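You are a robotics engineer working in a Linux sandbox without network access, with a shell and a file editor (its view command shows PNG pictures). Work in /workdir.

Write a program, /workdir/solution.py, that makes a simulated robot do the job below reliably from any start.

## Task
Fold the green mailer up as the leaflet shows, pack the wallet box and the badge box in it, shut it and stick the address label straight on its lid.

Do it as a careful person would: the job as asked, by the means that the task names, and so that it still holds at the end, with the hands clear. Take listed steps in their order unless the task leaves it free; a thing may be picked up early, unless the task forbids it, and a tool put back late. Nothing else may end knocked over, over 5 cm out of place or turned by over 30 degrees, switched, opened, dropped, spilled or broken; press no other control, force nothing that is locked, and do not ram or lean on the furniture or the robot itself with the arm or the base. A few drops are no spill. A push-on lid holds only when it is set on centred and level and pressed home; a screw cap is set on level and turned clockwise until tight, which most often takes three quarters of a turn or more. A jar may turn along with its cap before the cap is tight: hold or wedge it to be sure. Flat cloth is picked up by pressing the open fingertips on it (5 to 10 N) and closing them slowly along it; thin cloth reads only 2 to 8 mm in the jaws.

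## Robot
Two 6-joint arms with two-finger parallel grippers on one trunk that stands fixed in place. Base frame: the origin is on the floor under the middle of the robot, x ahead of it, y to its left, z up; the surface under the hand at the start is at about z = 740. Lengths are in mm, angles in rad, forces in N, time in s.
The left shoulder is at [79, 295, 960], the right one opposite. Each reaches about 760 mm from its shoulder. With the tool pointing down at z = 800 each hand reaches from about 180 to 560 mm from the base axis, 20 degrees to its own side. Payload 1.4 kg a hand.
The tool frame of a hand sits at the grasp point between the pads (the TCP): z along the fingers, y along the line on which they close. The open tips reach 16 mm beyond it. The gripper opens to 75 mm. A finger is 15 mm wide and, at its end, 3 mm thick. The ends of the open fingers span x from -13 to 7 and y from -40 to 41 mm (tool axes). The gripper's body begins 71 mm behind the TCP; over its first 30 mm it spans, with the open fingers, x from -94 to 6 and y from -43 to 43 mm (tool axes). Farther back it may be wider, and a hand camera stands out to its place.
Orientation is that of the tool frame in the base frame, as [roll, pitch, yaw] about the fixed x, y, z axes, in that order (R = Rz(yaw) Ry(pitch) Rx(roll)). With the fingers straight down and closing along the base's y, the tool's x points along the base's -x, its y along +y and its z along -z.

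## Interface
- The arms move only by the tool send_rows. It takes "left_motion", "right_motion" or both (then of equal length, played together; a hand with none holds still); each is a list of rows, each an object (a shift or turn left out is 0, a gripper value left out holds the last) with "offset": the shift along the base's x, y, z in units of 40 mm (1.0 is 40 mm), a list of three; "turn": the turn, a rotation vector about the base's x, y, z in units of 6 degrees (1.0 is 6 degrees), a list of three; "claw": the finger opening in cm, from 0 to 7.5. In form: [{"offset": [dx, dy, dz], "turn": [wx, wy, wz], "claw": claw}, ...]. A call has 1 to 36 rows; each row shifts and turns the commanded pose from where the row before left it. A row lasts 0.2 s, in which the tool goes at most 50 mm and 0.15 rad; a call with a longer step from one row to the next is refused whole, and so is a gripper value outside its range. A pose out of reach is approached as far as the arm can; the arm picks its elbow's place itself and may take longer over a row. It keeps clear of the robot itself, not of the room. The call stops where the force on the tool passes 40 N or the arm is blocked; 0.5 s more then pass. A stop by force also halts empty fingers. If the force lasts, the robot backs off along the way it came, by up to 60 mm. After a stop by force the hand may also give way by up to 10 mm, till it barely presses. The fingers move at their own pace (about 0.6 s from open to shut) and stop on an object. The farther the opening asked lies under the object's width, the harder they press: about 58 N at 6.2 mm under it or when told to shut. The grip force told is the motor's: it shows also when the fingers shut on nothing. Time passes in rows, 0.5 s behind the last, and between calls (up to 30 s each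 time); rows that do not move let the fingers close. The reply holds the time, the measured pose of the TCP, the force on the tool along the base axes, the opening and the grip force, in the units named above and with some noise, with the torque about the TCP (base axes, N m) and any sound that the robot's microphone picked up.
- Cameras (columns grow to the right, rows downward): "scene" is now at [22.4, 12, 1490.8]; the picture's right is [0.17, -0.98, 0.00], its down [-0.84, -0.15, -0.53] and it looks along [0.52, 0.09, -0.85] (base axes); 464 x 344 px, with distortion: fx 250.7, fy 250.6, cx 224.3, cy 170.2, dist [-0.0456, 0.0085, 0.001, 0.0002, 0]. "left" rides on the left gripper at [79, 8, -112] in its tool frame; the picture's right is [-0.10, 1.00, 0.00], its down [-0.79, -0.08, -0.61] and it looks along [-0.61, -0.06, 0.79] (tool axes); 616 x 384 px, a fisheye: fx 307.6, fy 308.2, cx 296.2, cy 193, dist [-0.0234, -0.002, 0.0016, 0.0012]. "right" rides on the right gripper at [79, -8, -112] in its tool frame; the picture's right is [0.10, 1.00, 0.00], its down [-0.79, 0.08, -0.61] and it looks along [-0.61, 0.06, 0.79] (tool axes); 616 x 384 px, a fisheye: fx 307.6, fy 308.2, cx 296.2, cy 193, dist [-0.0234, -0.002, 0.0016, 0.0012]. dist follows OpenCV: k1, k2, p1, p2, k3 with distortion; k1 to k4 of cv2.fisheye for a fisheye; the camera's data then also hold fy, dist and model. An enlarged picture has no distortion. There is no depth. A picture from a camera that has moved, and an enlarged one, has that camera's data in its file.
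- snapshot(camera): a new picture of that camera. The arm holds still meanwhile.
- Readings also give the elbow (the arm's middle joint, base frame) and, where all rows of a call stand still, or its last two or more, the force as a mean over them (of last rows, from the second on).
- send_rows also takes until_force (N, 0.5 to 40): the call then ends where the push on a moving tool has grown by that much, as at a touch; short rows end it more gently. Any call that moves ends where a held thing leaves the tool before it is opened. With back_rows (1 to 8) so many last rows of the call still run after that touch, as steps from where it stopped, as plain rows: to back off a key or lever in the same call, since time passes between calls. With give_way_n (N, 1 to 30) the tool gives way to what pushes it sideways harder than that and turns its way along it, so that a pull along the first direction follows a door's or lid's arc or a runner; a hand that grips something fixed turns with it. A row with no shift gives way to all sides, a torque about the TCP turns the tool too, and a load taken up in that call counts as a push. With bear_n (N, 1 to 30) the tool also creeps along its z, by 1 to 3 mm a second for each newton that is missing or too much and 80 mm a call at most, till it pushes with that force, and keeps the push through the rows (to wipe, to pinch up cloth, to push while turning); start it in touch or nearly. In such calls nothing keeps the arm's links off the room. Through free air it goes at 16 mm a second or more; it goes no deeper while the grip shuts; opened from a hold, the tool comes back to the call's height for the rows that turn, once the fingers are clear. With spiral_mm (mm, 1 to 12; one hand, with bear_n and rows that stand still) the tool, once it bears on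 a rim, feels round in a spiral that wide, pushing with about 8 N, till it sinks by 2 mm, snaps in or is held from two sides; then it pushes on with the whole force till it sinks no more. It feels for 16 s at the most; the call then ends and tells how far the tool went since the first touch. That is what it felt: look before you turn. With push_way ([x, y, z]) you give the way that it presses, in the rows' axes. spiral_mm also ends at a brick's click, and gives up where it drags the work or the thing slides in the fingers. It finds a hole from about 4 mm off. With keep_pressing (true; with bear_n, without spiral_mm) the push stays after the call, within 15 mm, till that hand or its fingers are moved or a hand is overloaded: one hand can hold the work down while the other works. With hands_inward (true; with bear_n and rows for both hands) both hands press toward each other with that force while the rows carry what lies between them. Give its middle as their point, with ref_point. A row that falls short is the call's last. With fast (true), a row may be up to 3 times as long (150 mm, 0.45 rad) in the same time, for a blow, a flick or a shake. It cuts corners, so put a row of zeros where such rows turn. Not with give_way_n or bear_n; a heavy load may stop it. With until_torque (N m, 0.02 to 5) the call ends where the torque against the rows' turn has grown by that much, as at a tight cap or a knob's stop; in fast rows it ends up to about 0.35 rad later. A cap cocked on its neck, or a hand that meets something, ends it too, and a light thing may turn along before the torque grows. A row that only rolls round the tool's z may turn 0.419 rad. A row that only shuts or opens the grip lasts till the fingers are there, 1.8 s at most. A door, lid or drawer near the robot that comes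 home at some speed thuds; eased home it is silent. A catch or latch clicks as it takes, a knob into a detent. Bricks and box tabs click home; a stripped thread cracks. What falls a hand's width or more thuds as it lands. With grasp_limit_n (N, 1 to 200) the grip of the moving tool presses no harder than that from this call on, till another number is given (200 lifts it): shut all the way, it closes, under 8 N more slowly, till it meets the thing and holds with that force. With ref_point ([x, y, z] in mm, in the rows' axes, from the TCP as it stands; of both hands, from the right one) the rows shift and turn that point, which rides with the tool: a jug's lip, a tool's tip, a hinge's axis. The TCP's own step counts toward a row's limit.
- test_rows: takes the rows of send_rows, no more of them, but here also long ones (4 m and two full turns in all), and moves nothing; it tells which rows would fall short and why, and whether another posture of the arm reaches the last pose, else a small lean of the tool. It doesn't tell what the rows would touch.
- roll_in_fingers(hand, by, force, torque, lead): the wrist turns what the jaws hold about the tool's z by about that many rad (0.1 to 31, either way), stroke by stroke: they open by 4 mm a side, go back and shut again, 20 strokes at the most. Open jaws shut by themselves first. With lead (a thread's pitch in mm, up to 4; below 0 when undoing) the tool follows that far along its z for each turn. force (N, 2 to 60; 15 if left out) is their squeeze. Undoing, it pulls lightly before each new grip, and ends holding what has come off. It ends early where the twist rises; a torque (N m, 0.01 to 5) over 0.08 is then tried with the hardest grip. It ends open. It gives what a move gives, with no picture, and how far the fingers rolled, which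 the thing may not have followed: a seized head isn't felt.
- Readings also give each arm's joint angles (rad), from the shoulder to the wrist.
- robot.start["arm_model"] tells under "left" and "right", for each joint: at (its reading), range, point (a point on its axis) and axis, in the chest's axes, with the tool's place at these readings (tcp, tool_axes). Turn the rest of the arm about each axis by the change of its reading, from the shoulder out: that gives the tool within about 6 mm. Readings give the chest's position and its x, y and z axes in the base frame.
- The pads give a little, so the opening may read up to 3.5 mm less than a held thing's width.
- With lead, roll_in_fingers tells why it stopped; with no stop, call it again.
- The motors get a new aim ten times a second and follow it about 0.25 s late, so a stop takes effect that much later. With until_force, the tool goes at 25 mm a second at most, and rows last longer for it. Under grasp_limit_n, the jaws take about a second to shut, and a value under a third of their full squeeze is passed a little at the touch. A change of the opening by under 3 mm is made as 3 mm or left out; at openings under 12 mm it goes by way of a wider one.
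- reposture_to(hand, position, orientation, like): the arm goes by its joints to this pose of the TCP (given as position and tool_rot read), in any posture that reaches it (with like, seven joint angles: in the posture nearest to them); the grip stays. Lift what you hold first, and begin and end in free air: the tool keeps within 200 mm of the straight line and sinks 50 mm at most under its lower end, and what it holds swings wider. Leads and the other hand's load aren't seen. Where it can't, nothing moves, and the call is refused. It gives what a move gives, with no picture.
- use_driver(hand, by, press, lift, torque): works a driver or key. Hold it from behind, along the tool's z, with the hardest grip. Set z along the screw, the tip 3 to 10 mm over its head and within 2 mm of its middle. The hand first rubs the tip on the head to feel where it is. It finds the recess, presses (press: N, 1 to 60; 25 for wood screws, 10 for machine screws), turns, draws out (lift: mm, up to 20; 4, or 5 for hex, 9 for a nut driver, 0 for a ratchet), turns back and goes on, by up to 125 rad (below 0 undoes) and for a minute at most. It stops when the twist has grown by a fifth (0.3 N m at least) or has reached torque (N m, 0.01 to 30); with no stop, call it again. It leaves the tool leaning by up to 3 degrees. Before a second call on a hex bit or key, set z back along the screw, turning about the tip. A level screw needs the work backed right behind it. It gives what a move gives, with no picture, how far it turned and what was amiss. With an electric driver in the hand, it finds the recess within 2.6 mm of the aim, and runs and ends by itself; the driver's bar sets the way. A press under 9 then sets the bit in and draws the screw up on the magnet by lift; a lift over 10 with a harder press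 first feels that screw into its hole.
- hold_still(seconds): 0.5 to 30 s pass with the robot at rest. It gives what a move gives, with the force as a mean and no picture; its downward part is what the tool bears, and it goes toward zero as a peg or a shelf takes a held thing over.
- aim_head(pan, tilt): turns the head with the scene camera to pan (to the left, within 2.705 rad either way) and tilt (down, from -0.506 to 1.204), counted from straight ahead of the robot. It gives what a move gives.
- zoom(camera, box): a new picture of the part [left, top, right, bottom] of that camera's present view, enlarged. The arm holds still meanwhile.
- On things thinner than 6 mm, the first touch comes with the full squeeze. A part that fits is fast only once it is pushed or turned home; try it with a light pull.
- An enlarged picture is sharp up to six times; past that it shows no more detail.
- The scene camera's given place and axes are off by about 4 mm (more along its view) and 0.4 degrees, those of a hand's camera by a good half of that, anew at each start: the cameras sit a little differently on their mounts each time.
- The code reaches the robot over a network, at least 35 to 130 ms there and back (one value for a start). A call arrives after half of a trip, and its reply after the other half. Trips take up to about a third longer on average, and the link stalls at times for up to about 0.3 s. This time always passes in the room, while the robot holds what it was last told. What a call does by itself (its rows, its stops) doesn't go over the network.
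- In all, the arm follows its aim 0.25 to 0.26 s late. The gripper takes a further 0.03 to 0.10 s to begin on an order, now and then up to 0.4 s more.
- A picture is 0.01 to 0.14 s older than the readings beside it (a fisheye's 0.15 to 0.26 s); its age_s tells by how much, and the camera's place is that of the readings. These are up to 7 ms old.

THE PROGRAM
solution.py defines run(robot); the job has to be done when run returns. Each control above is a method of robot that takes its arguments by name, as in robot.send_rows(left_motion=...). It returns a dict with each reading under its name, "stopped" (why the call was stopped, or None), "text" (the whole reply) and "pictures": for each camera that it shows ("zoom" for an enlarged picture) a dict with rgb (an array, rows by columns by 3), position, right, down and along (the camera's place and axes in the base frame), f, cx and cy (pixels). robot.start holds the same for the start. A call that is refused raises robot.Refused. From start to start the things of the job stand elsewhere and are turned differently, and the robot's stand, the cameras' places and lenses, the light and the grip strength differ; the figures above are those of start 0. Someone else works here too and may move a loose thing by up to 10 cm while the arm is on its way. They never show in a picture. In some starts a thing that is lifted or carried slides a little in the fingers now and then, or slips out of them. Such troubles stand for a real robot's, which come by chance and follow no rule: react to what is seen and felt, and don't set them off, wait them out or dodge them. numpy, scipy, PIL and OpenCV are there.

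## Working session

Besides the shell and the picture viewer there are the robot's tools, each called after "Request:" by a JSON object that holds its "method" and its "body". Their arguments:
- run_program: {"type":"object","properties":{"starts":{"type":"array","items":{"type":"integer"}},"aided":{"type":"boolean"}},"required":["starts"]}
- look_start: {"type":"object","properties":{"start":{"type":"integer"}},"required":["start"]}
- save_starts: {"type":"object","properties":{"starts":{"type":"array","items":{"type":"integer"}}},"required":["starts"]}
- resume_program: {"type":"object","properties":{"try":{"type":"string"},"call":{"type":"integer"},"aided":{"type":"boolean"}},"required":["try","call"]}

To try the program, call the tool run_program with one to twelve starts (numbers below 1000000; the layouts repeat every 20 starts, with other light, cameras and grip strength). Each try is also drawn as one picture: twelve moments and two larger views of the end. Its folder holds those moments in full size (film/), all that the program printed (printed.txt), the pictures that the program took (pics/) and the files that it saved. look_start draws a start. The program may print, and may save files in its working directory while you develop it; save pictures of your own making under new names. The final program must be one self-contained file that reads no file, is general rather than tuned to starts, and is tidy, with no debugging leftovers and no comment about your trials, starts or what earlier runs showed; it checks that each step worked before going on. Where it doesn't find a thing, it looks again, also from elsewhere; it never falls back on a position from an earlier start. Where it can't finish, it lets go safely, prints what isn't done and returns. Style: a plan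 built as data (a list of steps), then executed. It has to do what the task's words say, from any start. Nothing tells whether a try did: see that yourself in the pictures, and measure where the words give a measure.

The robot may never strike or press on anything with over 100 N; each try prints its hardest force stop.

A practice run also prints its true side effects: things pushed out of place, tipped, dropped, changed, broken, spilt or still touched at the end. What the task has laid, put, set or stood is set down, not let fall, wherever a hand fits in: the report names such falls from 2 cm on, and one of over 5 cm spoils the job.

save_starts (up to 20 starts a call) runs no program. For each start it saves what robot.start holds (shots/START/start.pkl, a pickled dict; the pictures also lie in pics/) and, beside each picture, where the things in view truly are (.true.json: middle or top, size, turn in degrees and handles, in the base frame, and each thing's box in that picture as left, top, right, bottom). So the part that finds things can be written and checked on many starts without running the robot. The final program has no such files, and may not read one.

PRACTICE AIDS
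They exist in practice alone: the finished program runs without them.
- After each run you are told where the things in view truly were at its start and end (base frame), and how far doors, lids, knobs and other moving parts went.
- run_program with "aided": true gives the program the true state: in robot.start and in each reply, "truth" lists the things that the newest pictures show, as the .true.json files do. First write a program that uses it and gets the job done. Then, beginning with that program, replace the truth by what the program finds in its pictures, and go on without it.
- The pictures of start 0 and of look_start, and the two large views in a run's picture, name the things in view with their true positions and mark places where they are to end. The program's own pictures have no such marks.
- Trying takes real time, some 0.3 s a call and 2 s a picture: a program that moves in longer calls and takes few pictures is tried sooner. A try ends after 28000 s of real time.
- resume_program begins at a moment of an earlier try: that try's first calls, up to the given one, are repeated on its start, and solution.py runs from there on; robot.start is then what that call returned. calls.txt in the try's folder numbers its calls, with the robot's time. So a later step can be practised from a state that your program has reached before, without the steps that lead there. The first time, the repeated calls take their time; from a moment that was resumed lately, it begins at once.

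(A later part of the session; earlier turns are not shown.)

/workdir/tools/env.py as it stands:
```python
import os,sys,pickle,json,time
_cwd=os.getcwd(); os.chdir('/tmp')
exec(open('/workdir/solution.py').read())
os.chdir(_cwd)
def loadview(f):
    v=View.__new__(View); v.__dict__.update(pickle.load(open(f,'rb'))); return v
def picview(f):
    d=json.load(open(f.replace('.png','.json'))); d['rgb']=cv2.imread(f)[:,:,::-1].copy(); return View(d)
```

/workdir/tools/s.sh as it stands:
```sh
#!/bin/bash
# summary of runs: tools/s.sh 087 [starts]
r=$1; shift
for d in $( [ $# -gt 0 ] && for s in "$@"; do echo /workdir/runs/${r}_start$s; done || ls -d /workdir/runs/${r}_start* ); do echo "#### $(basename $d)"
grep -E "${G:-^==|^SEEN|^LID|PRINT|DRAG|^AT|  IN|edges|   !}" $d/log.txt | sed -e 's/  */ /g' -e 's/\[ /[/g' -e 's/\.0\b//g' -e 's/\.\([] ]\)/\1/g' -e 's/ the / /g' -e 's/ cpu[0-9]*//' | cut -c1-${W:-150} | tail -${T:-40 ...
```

```bash
cd /workdir && cat dev/d_look.py dev/e_move.py
```

```text
# ---------------------------------------------------------------- looking

def without_arms(hands, view):
    """A view with the arms marked as hiding what lies behind them."""
    for arm in hands.arms.values():
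        points = balls(arm, arm.tool(), arm.width)
        hide(view, np.vstack([points, points[-7:-2] + 45 * UP]), np.r_[RADII, RADII[-7:-2]] * 1.15 + 4)
    return view


def lookout(hands, side, target, heading, steep, distance, width=0.0):
    """A pose in which a hand's camera looks at a target along about a heading and downward by so many degrees."""
    arm, tools = hands.arms[side], []
    toward = unit((arm.shoulder - target) * (1, 1, 0))
    for shift, extra in ((0, 0), (40, 0), (0, 10), (80, 0), (40, 15), (120, 0), (80, 25)):
        rot = turn(UP, heading) @ turn((0, 1, 0), steep + extra + 24 - 90) @ pointing()
        sight = turn(UP, heading) @ turn((0, 1, 0), steep + extra) @ (distance, 0, 0)
        tool = holding(rot, arm.mount[:3, 3], target + shift * toward - sight)
        tools.append(raised(tool, max(0, TABLE + 60 - carry(tool, TIP)[2])))
    scores = ease(arm, np.array(tools), width, [], other=hands.filled(OTHER[side]))
    for solid in hands.solids():
        scores = np.minimum(scores, (solid.distance(balls(arm, np.array(tools), width)) - RADII).min(1) / 40)
    return tools[(scores > 0.7).argmax()] if scores.max() > 0.7 else None


def bearing(arm, point):
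    return np.degrees(np.arctan2(*(point - arm.shoulder)[1::-1]))


def views(hands):
    """Pictures of the table: from the head, turned this way and that, and then from each hand."""
    for pan in (0, 0.3, -0.3):
        hands.rig.aim_head(pan)
        yield without_arms(hands, hands.rig.look("scene"))
    for side, arm in hands.arms.items():
        target = np.array([430, 230 * arm.sign, TABLE])
        tool = lookout(hands, side, target, bearing(arm, target), 70, 380)
        if tool is not None:
            hands.travel(side, tool)
            yield without_arms(hands, hands.rig.look(side))
            hands.draw_back(side)


def search(hands, name, finder):
    """What a finder makes of the first picture in which it finds something."""
    for view in views(hands):
        found = finder(view)
        if found is not None:
            hands.draw_back()
            hands.rig.aim_head(0)
            return found
    raise Trouble(f"the {name} isn't to be seen")


def on_table(hands, right=-650):
    """Marks the cells of the table, up to some y on the right, that are within reach."""
    return (np.abs(XS - hands.near - 260) < 280) * ((YS < hands.left + 20) & (YS > right))[:, None]


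def close_look(hands, view, solid, tint, margin=12):
    """The pose of a thing of some tint from an enlarged picture, or None if it isn't about where the solid is."""
    close = without_arms(hands, hands.rig.zoom(view, solid.corners(), margin))
    corners = carry(inv(solid.frame), solid.corners())
    place, share = match(close, Tints(close).votes(tint), corners, solid.frame)
    return place if share > 0.4 else None


def find_label(hands):
    def finder(view):
        place, score = spot_label(view, on_table(hands))
        return close_look(hands, view, block("label", place, LABEL), "white") if score > 0.3 else None

    hands.label = search(hands, "label", finder)
    hands.things["feeder"] = block("feeder", hands.label @ pose((0, 40, -FEEDER[2])), FEEDER)


def find_box(hands, name):
    def finder(view):
        if "feeder" in hands.things:
            hide(view, block("feeder", hands.things["feeder"].frame, np.add(FEEDER, 16)).corners())
        place, score = spot_box(view, name, on_table(hands, -450))
        return close_look(hands, view, block(name, place, GOODS[name]), COLOURS[name]) if score > 0.3 else None

    hands.things[name] = block(name, search(hands, name, finder), GOODS[name])


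def come_over(hands, name, tool, claw):
    """Bring the left hand over a box and see that this still lies where it did."""
    hands.travel("left", tool, claw)
    view, box = without_arms(hands, hands.rig.look("left")), hands.things[name]
    place, share = match(view, Tints(view).votes(COLOURS[name]), carry(inv(box.frame), box.corners()), box.frame)
    if share < 0.15 or np.linalg.norm(carry(place @ inv(box.frame), box.corners()) - box.corners(), axis=1).max() > 14:
        raise Trouble(f"the {name} isn't where it was")
    return place @ inv(box.frame)


def find_blank(hands):
    """Find the flat blank, the edges of the table and the leaflet."""
    def finder(view):
        place = spot_blank(view)
        if place is not None:
            hands.near, hands.left = table_edges(view)
            leaflet = spot_leaflet(view, hands.near)[0]
            hands.things["leaflet"] = block("leaflet", leaflet, (430, 120, 290))
        return place

    hands.mailer = Mailer(search(hands, "green mailer", finder))


def look(hands, before=None, unsure=()):
    """See where the mailer lies and how it is folded: as expected, as before, or otherwise at the creases named."""
    expected = hands.mailer
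    shapes = [expected] + [before] * (before is not None and before.angles != expected.angles)
    corners = np.vstack([solid.corners() for shape in shapes + [expected.folded({name: angle}) for name in unsure for angle in (0, 45, 90)]
                         for solid in shape.solids()])

    def finder(view, margin=35, shifts=tuple(product((-60, 0, 60), (-60, 0, 60), (-0.3, 0, 0.3)))):
        close = hands.rig.zoom(view, corners, margin)
        misfit, mailer = min((Fit(close, shape, unsure).best(shifts) for shape in shapes), key=lambda fit: fit[0])
        return mailer if misfit < 0.03 else None

    hands.mailer = finder(hands.rig.scene, 8, [(0, 0, 0)]) or search(hands, "green mailer", finder)


def look_at_lid(hands):
    """From above a lid that is ajar looks shut, so look at it from the side."""
    m = hands.mailer
    for side, swing in product(SIDES, (10, 30, 50)):
        heading = yaw_of(m.place) + 90 + (90 - swing) * WAY[side]
        tool = lookout(hands, side, m.at("base", 0, 0, WALL + 25), heading, 18, 250)
        if tool is not None:
            hands.travel(side, tool)
            close = hands.rig.zoom(hands.rig.look(side), np.vstack([solid.corners() for lid in (30, 90) for solid in m.folded({"lid": lid}).solids()]))
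            misfit, seen = Fit(close, m, ("lid",)).best([(0, 0, 0)])
            hands.draw_back(side)
            if misfit < 0.03:
                hands.mailer = m.folded({"lid": min(seen.angles["lid"], 90)})
                return
    raise Trouble("the lid can't be made out")


def look_for_box(hands, name):
    """See whether a box lies in the mailer, or else where it does lie."""
    m, size = hands.mailer, GOODS[name]
    if m.angles["left outer wall"] > 80:
        mouth = block("mouth", m.place, (146, 98, WALL), WALL).corners()
        close = hands.rig.zoom(hands.rig.scene, mouth, 25)
        hide(close, mouth)
        if (getattr(Tints(close), COLOURS[name]) * close.hidden).sum() / close.hidden.sum() > 0.3 * size[0] * size[1] / (146 * 98):
            hands.floor += size[2]
            del hands.things[name]
            return
    find_box(hands, name)


def look_for_label(hands):
    """See whether the label lies on the lid, or else where it does lie."""
    if hands.pinch is None:
        place = close_look(hands, hands.rig.scene, block("label", hands.mailer.place @ ON_LID, LABEL), "white", 25)
        if place is None:
            find_label(hands)
        else:
            hands.label = place


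# Each sighting: how far the camera is swung round the blank, how steeply it looks down, and from how far.
TOUR = ((0, 62, 270), (-70, 55, 230), (-35, 85, 240), (35, 45, 230), (80, 70, 230), (30, 88, 210), (0, 45, 200))


def calibrate(hands):
    """Look at the flat blank from many sides, to learn where the hands and the cameras truly are."""
    rig = hands.rig
    scene = rig.look("scene")
    close = rig.zoom(scene, carry(hands.mailer.place, rim(OUTLINE)[0]))
    from_head = sight_blank(close, hands.mailer.place, 2)
    if from_head is None:
        raise Trouble("the outline of the blank can't be made out")
    calibration = Calibration(rig, level(close.pose @ inv(from_head[0])))
    for side, arm in rig.arms.items():
        middle, count = carry(calibration.blank, (0, 40, 0)), 0
        for swing, steep, distance in TOUR:
            tool = lookout(hands, side, middle, bearing(arm, middle) + swing * arm.sign, steep, distance)
            if tool is not None:
                hands.travel(side, tool)
                count += calibration.add(side, rig.look(side))
        hands.draw_back(side)
        if count < 3:
            raise Trouble(f"the {side} hand's camera doesn't see enough of the blank")
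    hands.mailer = Mailer(calibration.blank)
    rig.head_error = inv(scene.told) @ calibration.blank @ from_head[0] @ inv(close.pose) @ scene.pose
    rig.look("scene")


# ---------------------------------------------------------------- sliding things about

UPRIGHT = ROTATIONS[ROTATIONS[:, 2, 2] < -0.6]


def between(start, goal, count):
    return np.array([nudged(start, gap(start, goal) * t) for t in np.linspace(0, 1, count)])


def pull(hands, paths, force):
    """Bear on something with the fingertips of one hand or both, and draw it along their paths."""
    for side, path in paths.items():
        hands.press(side, Mark(path[0], 0), force)
    marks = {side: [Mark(b, force=0.4 * force * unit(b[:3, 3] - a[:3, 3] + 1e-6) - force * UP) for a, b in zip(path, path[1:])]
             for side, path in paths.items()}
    hands.rig.move(marks, step=8)
    hands.rig.follow({side: path[-1:] for side, path in marks.items()}, every_way=True)
    for side in paths:
        hands.let_go(side)


def drag(hands, goal):
    """Slide the mailer to a pose with a hand on each side of it."""
    start, paths = hands.mailer, {}
    shapes = [start.moved(place) for place in between(start.place, goal, 4)]
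    for side in SIDES:
        wall = start.angles[f"{side} outer wall"]
        if wall > 80:
            options = np.stack([on_wall_top(shape, side) for shape in shapes], 1)
        else:
            options = np.concatenate([np.stack([hand_on(UPRIGHT, shape.at("base", WAY[side] * x, y, CARD)) for shape in shapes], 1)
                                      for x in (115, 60)[wall > 10:] for y in (-25, 25)])
        other = filling(hands.arms["left"], paths["left"]) if paths else None
        scores = hands.rate(side, options, 0, shapes, closed_side(side) * (wall > 80), other)
        best = (np.minimum(scores, 1) - options[:, 0, 2, 2] * (wall < 80) - np.linspace(0, 0.2, len(scores))).argmax()
        hands.need(scores[best], "slide the mailer")
        paths[side] = options[best]
    pull(hands, paths, 8)
    hands.mailer = shapes[-1]


def clearance(hands, places):
    """For each of some places: how far the mailer would lie from the things around it, and its base from the table's edge."""
    own = np.vstack([np.linspace(solid.corners(), np.roll(solid.corners(), 1, 0), 4).reshape(-1, 3)
                     for solid in hands.mailer.moved(np.eye(4)).solids()])
    points, base = carry(places, own), carry(places, block("base", pose(), (166, 103, 0)).corners())
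    gaps = [solid.distance(points).min(-1) for solid in [*hands.things.values(), ROBOT[0]]]
    return np.min(gaps + [base[..., 0].min(-1) - hands.near], 0)


def make_room(hands, best, act, *args):
    """Unless a step has room where the mailer lies, slide that to a place near the step's best one where it has."""
    here = hands.mailer.place
    spots = np.array([(best[0] + x, best[1] + y, best[2] + yaw) for x in range(-120, 61, 15)
                      for y in range(-80, 161, 20) for yaw in range(-30, 31, 10)], float)
    places, scale = pose(np.c_[spots[:, :2], np.full(len(spots), TABLE)], turn(UP, spots[:, 2])), (45, 60, 20)
    room = Rehearsal(hands, here).room_for(act, *args) - (clearance(hands, here) < -5)
    if room > 0.5:
        return False
    costs = np.linalg.norm((spots - best) / scale, axis=1) + 0.3 * (16 - clearance(hands, places)).clip(0)
    goal = None
    for count in range(40):
        pick = costs.argmin()
        found = Rehearsal(hands, places[pick]).room_for(act, *args)
        if found > max(room + 0.1, ENOUGH) and Rehearsal(hands, here).room_for(drag, places[pick]) > ENOUGH:
            goal, room = places[pick], found
        if room > 0.8 - 0.02 * count:
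            break
        costs += 2.5 * np.exp(-np.linalg.norm((spots - spots[pick]) / scale, axis=1) ** 2 * 1.5)
    if goal is not None:
        drag(hands, goal)
    return goal is not None


def parking(hands, name, places):
    """How badly a box would lie at some places: it belongs well left of the work, in easy reach and by itself."""
    x, y = places[..., 0], places[..., 1]
    faults = [min(390, hands.left - 65) - y, y - hands.left + 50, max(hands.near + 55, 310) - x, y - 110 - x, x - 500, y - 470]
    faults += [85 - hands.things[other].distance(places) for other in GOODS if other != name and other in hands.things]
    return np.clip(faults, 0, None).sum(0)


def park(hands, name):
    """Slide a box off the blank and out of the way."""
    box = hands.things[name]
    start = box.frame[:3, 3]
    goals = np.array([(x, y, TABLE) for x in range(240, 541, 15) for y in range(300, 521, 15)], float)
    tracks = np.linspace(start, goals, 12, axis=1)[:, 2:]
    others = [solid.distance(tracks) for other, solid in hands.things.items() if other != name]
    blank = np.min([solid.distance(tracks) for solid in hands.mailer.solids()], 0)
    lying = min(solid.distance(start) for solid in hands.mailer.solids())
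    bumps = (50 - np.min(others, 0)).clip(0).max(1) + (min(lying, 50) - blank).clip(0).max(1)
    goal = goals[(parking(hands, name, goals) + bumps + 0.15 * np.linalg.norm(goals - start, axis=1)).argmin()]
    options = np.stack([hand_on(UPRIGHT, top + box.high * UP) for top in np.linspace(start, goal, 3)], 1)
    scores = hands.rate("left", np.concatenate([raised(options[:, :1], 25), options], 1), 0, touched=(name,))
    best = (np.minimum(scores, 1) - 0.5 * options[:, 0, 2, 2]).argmax()
    hands.need(scores[best], f"slide the {name} aside")
    come_over(hands, name, raised(options[best, 0], 25), 0)
    pull(hands, {"left": options[best]}, 6)
    hands.things[name] = block(name, pose(goal - start) @ box.frame, GOODS[name])
```

Request:
{"method": "run_program", "body": {"starts": [5,8], "aided": true}}

```text
start 5: the program crashed; ended at 242 s after 98 calls; force stops 0; side effects: none; picture: runs/088_start5/film.png
truly, at the start (base frame, mm): green mailer middle [334.0, 62.0, 741.0], turned -57.0 degrees; wallet box middle [323.0, 293.0, 749.0], turned 141.0 degrees; green mailer inside top [338.0, 64.0, 743.0], turned -57.0 degrees; badge box middle [627.0, 306.0, 748.0], turned -71.0 degrees; address label middle [329.0, -351.0, 815.0], turned -79.0 degrees; green mailer left back ear middle [346.0, 191.0, 741.0], turned to 0.0 degrees (shut 90.0, open 0.0); green mailer left lid wing middle [420.0, 227.0, 741.0], turned to 0.0 degrees (shut 90.0, open 0.0); green mailer left outer wall middle [274.0, 158.0, 741.0], turned to -0.0 degrees (shut 90.0, open 0.0); green mailer left wall top middle [256.0, 185.0, 741.0], turned to -0.0 degrees (shut 90.0, open 0.0); green mailer back wall middle [403.0, 106.0, 741.0], turned to -0.0 degrees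 (shut 90.0, open 0.0); green mailer left inner wall middle [239.0, 212.0, 741.0], turned to -0.0 degrees (shut 90.0, open 0.0); green mailer right front ear middle [322.0, -67.0, 741.0], turned to -0.0 degrees (shut 90.0, open 0.0); green mailer front wall middle [266.0, 19.0, 741.0], turned to 0.0 degrees (shut 90.0, open 0.0); green mailer lid middle [470.0, 149.0, 741.0], turned to -0.0 degrees (shut 90.0, open 0.0); green mailer right outer wall middle [395.0, -33.0, 741.0], turned to -0.0 degrees (shut 90.0, open 0.0); green mailer left front ear middle [212.0, 106.0, 741.0], turned to -0.0 degrees (shut 90.0, open 0.0)
truly, at the end (base frame, mm): green mailer middle [349.0, 71.0, 742.0], turned -60.0 degrees; wallet box middle [322.0, 394.0, 749.0], turned 140.0 degrees; green mailer inside top [352.0, 73.0, 743.0], turned -60.0 degrees; badge box middle [500.0, 396.0, 748.0], turned -71.0 degrees; address label middle [329.0, -351.0, 815.0], turned -79.0 degrees; label feeder middle [369.0, -343.0, 777.0], turned -79.0 degrees; green mailer left inner wall middle [259.0, 225.0, 742.0], turned to -0.0 degrees (shut 90.0, open 0.0); green mailer left wall top middle [275.0, 197.0, 742.0], turned to -0.0 degrees (shut 90.0, open 0.0); green mailer left back ear middle [366.0, 199.0, 742.0], turned to 0.1 degrees (shut 90.0, open 0.0); green mailer left lid wing middle [441.0, 231.0, 750.0], turned to 22.1 degrees (shut 90.0, open 0.0); green mailer left outer wall middle [292.0, 169.0, 742.0], turned to 0.0 degrees (shut 90.0, open 0.0); green mailer left front ear middle [231.0, 121.0, 753.0], turned to -0.0 degrees (shut 90.0, open 0.0); hanger bar middle [425.0, -746.0, 746.0], turned 180.0 degrees; green mailer lid middle [487.0, 152.0, 741.0], turned to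 0.0 degrees (shut 90.0, open 0.0); green mailer back wall middle [419.0, 112.0, 742.0], turned to -0.0 degrees (shut 90.0, open 0.0)
truly, parts that move: green mailer left back ear turns from 90 (shut) to 0 (open) degrees: 0 at the start, 0 to 0.1 on the way, 0.1 at the end; green mailer left lid wing turns from 90 (shut) to 0 (open) degrees: 0 at the start, 0 to 44.7 on the way, 22.1 at the end; green mailer left outer wall turns from 90 (shut) to 0 (open) degrees: -0 at the start, -0 to 0.1 on the way, 0 at the end; green mailer left wall top turns from 90 (shut) to 0 (open) degrees: -0 at the start, -0 to -0 on the way, -0 at the end; green mailer back wall turns from 90 (shut) to 0 (open) degrees: -0 at the start, -0 to -0 on the way, -0 at the end; green mailer left inner wall turns from 90 (shut) to 0 (open) degrees: -0 at the start, -0 to -0 on the way, -0 at the end; green mailer right front ear turns from 90 (shut) to 0 (open) degrees: -0 at the start, -0 to -0 on the way, 0 at the end; green mailer front wall turns from 90 (shut) to 0 (open) degrees: 0 at the start, 0 to 48.7 on the way, 24.8 at the end
Traceback (most recent call last):
  File "solution.py", line 2490, in run
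    def run(robot): go(robot)
                    ~~^^^^^^^
  File "solution.py", line 2458, in go
    try: execute(h,PLAN); print('DONE')
         ~~~~~~~^^^^^^^^
  File "solution.py", line 2308, in execute
    if attempt(hands, step):
       ~~~~~~~^^^^^^^^^^^^^
  File "solution.py", line 2447, in attempt
    ok=_attempt(h,step)
  File "solution.py", line 2282, in attempt
    if step.place is None or hands.pinch or not make_room(hands, step.place, *step.act):
                                                ~~~~~~~~~^^^^^^^^^^^^^^^^^^^^^^^^^^^^^^
  File "solution.py", line 1848, in make_room
    if found > max(room + 0.1, ENOUGH) and Rehearsal(hands, here).room_for(drag, places[pick]) > ENOUGH:
                                           ~~~~~~~~~~~~~~~~~~~~~~~~~~~~~~~^^^^^^^^^^^^^^^^^^^^
  File "solution.py", line 1250, in room_for
    act(self, *args)
    ~~~^^^^^^^^^^^^^
  File "solution.py", line 2439, in drag
    _drag(h,goal)
    ~~~~~^^^^^^^^
  File "solution.py", line 1815, in drag
    for x in (115, 60)[wall > 10:] for y in (-25, 25)])
             ~~~~~~~~~^^^^^^^^^^^^
TypeError: slice indices must be integers or None or have an __index__ method

start 8: the program ran to its end; ended at 113 s after 57 calls; force stops 0; side effects: none; picture: runs/088_start8/film.png
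truly, at the start (base frame, mm): green mailer middle [450.0, 162.0, 741.0], turned -56.0 degrees; wallet box middle [477.0, 414.0, 749.0], turned 73.0 degrees; green mailer inside top [453.0, 164.0, 743.0], turned -56.0 degrees; badge box middle [601.0, 297.0, 751.0], turned 120.0 degrees; address label middle [551.0, -137.0, 815.0], turned -67.0 degrees; green mailer left inner wall middle [350.0, 310.0, 741.0], turned to 0.0 degrees (shut 90.0, open 0.0); green mailer left wall top middle [368.0, 283.0, 741.0], turned to 0.0 degrees (shut 90.0, open 0.0); green mailer left outer wall middle [387.0, 256.0, 741.0], turned to 0.0 degrees (shut 90.0, open 0.0); green mailer front wall middle [383.0, 117.0, 742.0], turned to -0.0 degrees (shut 90.0, open 0.0); green mailer right front ear middle [441.0, 33.0, 742.0], turned to -0.0 degrees (shut 90.0, open 0.0); green mailer left front ear middle [326.0, 203.0, 741.0], turned to -0.0 degrees (shut 90.0, open 0.0); green mailer left back ear middle [458.0, 292.0, 741.0], turned to 0.0 degrees (shut 90.0, open 0.0); green mailer left lid wing middle [531.0, 330.0, 741.0], turned to 0.0 degrees (shut 90.0, open 0.0); green mailer right outer wall middle [513.0, 69.0, 741.0], turned to -0.0 degrees (shut 90.0, open 0.0); green mailer right wall top middle [531.0, 41.0, 741.0], turned to -0.0 degrees (shut 90.0, open 0.0); green mailer back wall middle [517.0, 208.0, 741.0], turned to -0.0 degrees (shut 90.0, open 0.0)
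truly, at the end (base frame, mm): green mailer middle [450.0, 162.0, 741.0], turned -56.0 degrees; wallet box middle [477.0, 414.0, 749.0], turned 73.0 degrees; green mailer inside top [453.0, 164.0, 743.0], turned -56.0 degrees; badge box middle [601.0, 297.0, 751.0], turned 120.0 degrees; address label middle [551.0, -137.0, 815.0], turned -67.0 degrees; green mailer left inner wall middle [350.0, 310.0, 741.0], turned to 0.0 degrees (shut 90.0, open 0.0); green mailer left wall top middle [368.0, 283.0, 741.0], turned to 0.0 degrees (shut 90.0, open 0.0); green mailer left outer wall middle [387.0, 256.0, 741.0], turned to 0.0 degrees (shut 90.0, open 0.0); green mailer left back ear middle [458.0, 292.0, 741.0], turned to 0.0 degrees (shut 90.0, open 0.0); green mailer left front ear middle [326.0, 203.0, 741.0], turned to -0.0 degrees (shut 90.0, open 0.0); hanger bar middle [475.0, -646.0, 746.0], turned 180.0 degrees; green mailer left lid wing middle [531.0, 330.0, 741.0], turned to 0.0 degrees (shut 90.0, open 0.0); green mailer back wall middle [517.0, 208.0, 741.0], turned to -0.0 degrees (shut 90.0, open 0.0); green mailer front wall middle [383.0, 117.0, 742.0], turned to -0.0 degrees (shut 90.0, open 0.0); green mailer lid middle [583.0, 252.0, 741.0], turned to -0.0 degrees (shut 90.0, open 0.0)
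truly, parts that move: green mailer left inner wall turns from 90 (shut) to 0 (open) degrees: 0 at the start, 0 to 0 on the way, 0 at the end; green mailer left wall top turns from 90 (shut) to 0 (open) degrees: 0 at the start, 0 to 0 on the way, 0 at the end; green mailer left outer wall turns from 90 (shut) to 0 (open) degrees: 0 at the start, 0 to 0 on the way, 0 at the end; green mailer front wall turns from 90 (shut) to 0 (open) degrees: -0 at the start, -0 to -0 on the way, -0 at the end; green mailer right front ear turns from 90 (shut) to 0 (open) degrees: -0 at the start, -0 to -0 on the way, -0 at the end; green mailer left front ear turns from 90 (shut) to 0 (open) degrees: -0 at the start, -0 to -0 on the way, -0 at the end; green mailer left back ear turns from 90 (shut) to 0 (open) degrees: 0 at the start, 0 to 0 on the way, 0 at the end; green mailer left lid wing turns from 90 (shut) to 0 (open) degrees: 0 at the start, 0 to 0 on the way, 0 at the end
Trying to find the things and where the hands truly are: the right hand's camera doesn't see enough of the blank.
Trying to find the things and where the hands truly are: the right hand's camera doesn't see enough of the blank.
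Trying to find the things and where the hands truly are: the right hand's camera doesn't see enough of the blank.
Trying to find the things and where the hands truly are: the right hand's camera doesn't see enough of the blank.
STOPPED 4 tries to find the things and where the hands truly are have failed
```

```bash
cd /workdir; tools/s.sh 088; sed -n '/^class Calibration/,$p' dev/b_blank.py; sed -n '/^def sight_blank/,/^class/p' dev/b_blank.py
```

```text
#### 088_start5
== 0 find things and where hands truly are t0
AT address label [326 -354] -80 [-3 -3] -0.8 0
AT wallet box [321 289] 141 [-2 -4] -0.5 0
AT badge box [624 301] 109 [-2 -5] 0.4 0
edges 200 546 leaflet [740 -2] -87
== 38 slide wallet box aside t0
SEEN LBE=-4(0) [332 60] -58 [334, 62, 741] -57 fit 3
AT wallet box [320 390] 140 [-2 -4] -0.1 0
== 49 slide badge box aside t0
SEEN [333 60] -58 [334, 62, 741] -57 fit 3
AT badge box [499 391] 109 [-1 -5] -0.1 0
== 60 crease front wall t0
SEEN FW=4? [340 64] -59 [341, 66, 742] -58 fit 3,3
== 74 crease front wall t0
SEEN FW=23? [347 70] -60 [349, 72, 742] -59 fit 3,3
== 87 crease left wing t0
SEEN LW=21 [347 68] -60 [349, 71, 742] -60 fit 3,3
== 98 stand back wall up t0
  File "solution.py", line 2490, in run
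    def run(robot): go(robot)
                    ~~^^^^^^^
  File "solution.py", line 2458, in go
#### 088_start8
== 0 find things and where hands truly are t0
PRINT Trying to find things and where hands truly are: right hand's camera doesn't see enough of blank.
edges 256 658 leaflet [528 150] -102
== 14 find things and where hands truly are t26
PRINT Trying to find things and where hands truly are: right hand's camera doesn't see enough of blank.
SEEN RFE=3? [454 167] -56 [450, 162, 741] -56 fit 3
edges 256 658 leaflet [528 150] -102
== 28 find things and where hands truly are t0
PRINT Trying to find things and where hands truly are: right hand's camera doesn't see enough of blank.
SEEN [455 167] -56 [450, 162, 741] -56 fit 4,4
edges 256 658 leaflet [532 154] -102
== 42 find things and where hands truly are t0
PRINT Trying to find things and where hands truly are: right hand's camera doesn't see enough of blank.
SEEN [454 167] -56 [450, 162, 741] -56 fit 3,4
edges 256 658 leaflet [528 150] -102
PRINT STOPPED 4 tries to find things and where hands truly are have failed
class Calibration:
    """Finds the arms' joint errors, the cameras' mounts and the blank's pose from sightings of the blank."""

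    WOBBLE = np.radians([0.1, 0.1, 0.05, 0.18, 0.13, 0.18])

    def __init__(self, rig, blank):
        self.rig, self.blank, self.sightings = rig, blank, []
        self.first_seen = np.r_[blank[:2, 3], yaw_of(blank), TABLE]

    def add(self, side, view):
        arm = self.rig.arms[side]
        first = sum(s[0] is arm for s in self.sightings) < 2
        sighting = sight_blank(view, self.blank, 8 if first else 3)
        if sighting is not None:
            self.sightings.append((arm, arm.q.copy(), arm.slack.copy(), *sighting))
            self.solve()
        return sighting is not None

    def solve(self):
        arms = list(self.rig.arms.values())
        size = len(Arm.USUAL)
        usual = np.r_[Arm.USUAL, Arm.USUAL, self.first_seen]
        spread = np.r_[Arm.SPREAD, Arm.SPREAD, 4, 4, 0.3, 0.2]
        x = usual.copy()

        def camera(x, arm, q, slack):
            errors = x[size * arms.index(arm):][:size]
            return inv(flat(*x[-4:])) @ arm.true_tool(q, slack, errors) @ arm.lens(errors)

        for _ in range(3):
            information, pull = np.diag(spread ** -2.0), (usual - x) / spread**2
            for arm, q, slack, seen, covariance in self.sightings:
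                now, jac = camera(x, arm, q, slack), np.zeros((6, len(x)))
                own = size * arms.index(arm)
                for i in [*range(own, own + size), -4, -3, -2, -1]:
                    probe = np.eye(len(x))[i] * spread[i] * 0.01
                    jac[:, i] = gap(now, camera(x + probe, arm, q, slack)) / probe[i]
                wobble = jac[:, own:own + 6] * self.WOBBLE
                weight = np.linalg.inv(covariance + wobble @ wobble.T + np.diag([0.2] * 3 + [1e-6] * 3))
                information += jac.T @ weight @ jac
                pull += jac.T @ weight @ gap(now, seen)
            x += np.linalg.solve(information, pull)
        self.blank = flat(*x[-4:])
        for i, arm in enumerate(arms):
            arm.errors = x[size * i:][:size]
            arm.restart()
def sight_blank(view, blank, slop):
    """The camera's pose in the flat blank's frame and its covariance, from the blank's outline.

    slop is how far (degrees) the camera may point from where the view has it."""
    points, outward = rim(OUTLINE)
    card, table = card_and_table(view)
    image = view.colours()
    shade = np.ascontiguousarray(image[..., 1] - image[..., 0])
    guess = inv(blank) @ view.pose

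    def agreement(camera):
        inner = sample(card, view.project((points - 5 * outward)[None, ::3], camera))
        return np.nansum(inner * sample(table, view.project((points + 5 * outward)[None, ::3], camera)))

    turns = np.radians(np.arange(-slop, slop + 0.1, 1.0))
    camera = max((guess @ pose(rot=from_vector((a, b, c))) for a in turns for b in turns for c in turns[::2]),
                 key=agreement)
    trust = np.diag([0.003] * 3 + [100] * 3)
    for reach in (14, 10, 7, 5, 3, 3, 3):
        at, normal = across(view, camera, points, outward)
        offsets = np.arange(-reach - 3, reach + 3.01, 0.25)
        lines = at[:, None] + offsets[None, :, None] * normal[:, None]
        profile = sample(shade, lines)
        fall = np.nan_to_num(profile[:, 8:-16] - profile[:, 16:-8])
        fall *= (sample(card, lines)[:, :-24] > 0.6) & (sample(table, lines)[:, 24:] > 0.6)
        peak = fall.argmax(1)
        found = (fall.max(1) > 6) & (peak > 0) & (peak < fall.shape[1] - 1)
        seen = offsets[12:-12][peak]
        probes = np.diag([0.1] * 3 + [0.0005] * 3)
        jac = np.column_stack([((view.project(points, nudged(camera, d)) - at) * normal).sum(1) / d.max()
                               for d in probes])
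        step = np.zeros(6)
        for _ in range(8):
            weights = found / (1 + ((seen - jac @ step) / (reach / 5)) ** 2)
            information = jac.T @ (jac * weights[:, None]) + trust
            step = np.linalg.solve(information, jac.T @ (weights * seen) - trust @ gap(guess, camera))
        camera = nudged(camera, step)
    agreeing = found & (np.abs(seen - jac @ step) < 1.2)
    if agreeing.sum() < 70 or agreeing.sum() < 0.7 * found.sum():
        return None
    return camera, np.linalg.inv(information) * 1.5


def level(t):
    """The pose on the table that is nearest to t."""
    return flat(t[0, 3], t[1, 3], yaw_of(t))


class Calibration:
```

```bash
cd /workdir && cat dev/c_things.py; cat tools/t5.py; grep -v '^==' runs/088_start5/log.txt | sed -n '/^60\|^6[1-9]\|^7[0-9]\|^8[0-9]/p' | cut -c1-150
```

```text
# ---------------------------------------------------------------- seeing the other things

GOODS = {"wallet box": (85, 52, 18), "badge box": (80, 45, 17)}
COLOURS = {"wallet box": "dark", "badge box": "yellow"}
LABEL, FEEDER = (60, 85, 0), (120, 118, 75)
ON_LID = pose((12, 0, WALL))
CELL = 4.0
XS, YS = np.arange(-100, 1100, CELL), np.arange(-850, 950, CELL)


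def laid_out(view, image, z=TABLE):
    """An image of a view's size laid out on a level plane; rows follow YS and columns XS."""
    x, y = np.meshgrid(XS, YS)
    return np.nan_to_num(sample(image.astype(np.float32), view.project(np.stack([x, y, 0 * x + z], -1))))


def hide(view, points, radii=None):
    """Note that balls, or else the hull of the points, cover part of a view."""
    at = view.project(points).clip(-5000, 5000).astype(np.int32)
    if radii is None:
        cv2.fillConvexPoly(view.hidden, cv2.convexHull(at), 1)
        return
    depths = carry(inv(view.pose), points)[:, 2]
    for place, depth, radius in zip(at.tolist(), depths, radii):
        if depth > radius:
            cv2.circle(view.hidden, place, int(view.focal[0] * radius / depth + 1), 1, -1)


def spot(layers, yaws, z=TABLE):
    """Slide and turn outlines over laid-out votes. Gives the best pose and its score, which is 1 at most."""
    half = int(max(np.linalg.norm(outline, axis=1).max() for _, outline in layers) / CELL) + 5
    best = (-1.0, None)
    for yaw in yaws:
        total = 0
        for votes, outline in layers:
            shape = np.zeros((2 * half + 1,) * 2, np.uint8)
            cv2.fillPoly(shape, [np.round(outline @ flat(0, 0, yaw)[:2, :2].T / CELL + half).astype(np.int32)], 1)
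            stamp = shape - 0.7 * (cv2.dilate(shape, np.ones((7, 7))) - shape)
            total = total + cv2.matchTemplate(votes, stamp.astype(np.float32), cv2.TM_CCORR) / (shape + stamp * (stamp < 0) * -1).sum()
        _, score, _, (col, row) = cv2.minMaxLoc(total / len(layers))
        if score > best[0]:
            best = (score, flat(XS[col + half], YS[row + half], yaw, z))
    return best[::-1]


def match(view, votes, corners, guess):
    """Slide and turn a convex thing till it covers the most votes. Gives its pose and the mean vote on it."""
    def covered(place):
        shape = np.zeros(votes.shape, np.uint8)
        at = view.project(carry(place, corners)).clip(-2000, 2000)
        cv2.fillConvexPoly(shape, cv2.convexHull(np.round(at * 16).astype(np.int32)), 255, cv2.LINE_AA, 4)
        return (votes * shape).sum(), shape.sum() + 1

    moves = np.array([(x, y, 0, 0, 0, yaw / 45) for x in (0, -1, 1) for y in (0, -1, 1) for yaw in (0, -1, 1)])
    for step in (8, 8, 4, 4, 2, 2, 1, 1, 0.5, 0.5, 0.25):
        guess = max((nudged(guess, move * step) for move in moves), key=lambda place: covered(place)[0])
    return guess, np.divide(*covered(guess))


def table_edges(view):
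    """The x of the table's near edge and the y of its left one."""
    tints = Tints(view)
    top = laid_out(view, (tints.wood + tints.green + tints.yellow - 0.5) * tints.known)
    near = XS[top[np.abs(YS - 100) < 350][:, XS < 450].sum(0)[::-1].cumsum()[::-1].argmax()]
    return near, YS[YS > 0][top[YS > 0][:, np.abs(XS - near - 200) < 180].sum(1).cumsum().argmax()]


def spot_leaflet(view, near):
    """The pose of the white leaflet that stands behind the work, 60 mm behind its foot."""
    tints, within = Tints(view), (np.abs(XS - near - 520) < 240) * (np.abs(YS - 50) < 550)[:, None]
    votes = laid_out(view, (tints.white + 0.6 * tints.green - 3 * tints.wood) * tints.known) * within
    return spot([(votes, block("leaflet", pose(), (420, 120, 0)).outline)], range(-102, -77, 3))


def spot_label(view, within):
    tints, top = Tints(view), TABLE + FEEDER[2]
    white, dark = (laid_out(view, (2 * tint - 1) * tints.known, top) * within for tint in (tints.white, tints.dark))
    around = np.array([(-60, -19), (-32, -19), (-32, 44), (32, 44), (32, -19), (60, -19), (60, 99), (-60, 99)])
    return spot([(white, block("label", pose(), LABEL).outline), (dark, around)], range(-180, 180, 5), top)


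def spot_box(view, name, within):
    size = GOODS[name]
    votes = laid_out(view, Tints(view).votes(COLOURS[name]), TABLE + size[2] / 2) * within
    return spot([(votes, block(name, pose(), size).outline)], range(0, 180, 6))
exec(open('/workdir/tools/env.py').read())
import glob
out=[]
vs=[loadview(f) for f in sorted(glob.glob('/workdir/runs/08[6-8]*/scene.view'))]
for i,v in enumerate(vs):
    near,left=table_edges(v); p,s=spot_leaflet(v,near); print(i-3,near,left,p[:2,3],round(yaw_of(p)),round(s,2),end=' | ')
    im=v.rgb[:,:,::-1].copy(); at=v.project(carry(p,[(-210,-60,0),(210,-60,0)])).astype(int); cv2.line(im,tuple(at[0].tolist()),tuple(at[1].tolist()),(0,0,255),2)
    out.append(cv2.resize(im[:220],None,fx=.6,fy=.6))
out+=[out[0]*0]*(20-len(out))
cv2.imwrite('/tmp/m.png',np.vstack([np.hstack(out[i:i+5]) for i in range(0,20,5)]))
62 creas l -29,-82,14 m-1,2,-2 f0,0,-2 w75 
63 settl l -32,-80,10 m2,0,2 f0,0,-1 w75 
64 settl l -33,-79,11 m3,-1,1 f0,0,0 w75 
65 creas l -30,-78,1 m0,-2,3 f0,2,-19 w74 
66 creas l -30,-76,0 m0,0,3 f0,2,-18 w69 
67 creas l -30,-76,0 m0,1,2 f0,3,-19 w69 
68 creas l -30,-76,0 m0,2,2 f0,3,-19 w63 FW=0 M=[337,64,741]-57
69 creas l -29,-51,8 m-1,-14,18 f1,2,-14 w23 FW=7 M=[343,66,742]-58
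71 creas l -31,-82,10 m1,2,0 f0,0,0 w75 FW=6 M=[341,66,742]-58
72 lift_ l -28,-82,46 m-2,2,-1 f0,0,1 w75 
76 creas l -29,-82,13 m-1,2,-1 f0,0,-2 w75 
77 settl l -33,-81,9 m3,1,3 f0,0,0 w75 
78 settl l -29,-81,12 m-1,1,0 f0,0,1 w75 
79 creas l -28,-79,2 m-2,-1,2 f0,2,-18 w74 M=[341,66,741]-58
80 creas l -27,-76,0 m-3,0,3 f0,2,-17 w66 FW=7 M=[342,66,741]-58
81 creas l -27,-76,0 m-3,0,2 f0,3,-18 w65 
82 creas l -26,-58,19 m-4,-8,7 f1,2,-16 w55 FW=48 M=[353,71,741]-59
84 creas l -30,-80,12 m0,0,-2 f0,0,0 w75 FW=24 M=[349,72,742]-59
85 lift_ l -29,-80,47 m-1,0,-2 f0,0,1 w75 
89 creas l -99,175,15 m-1,-1,-1 f0,0,-1 w75 
```

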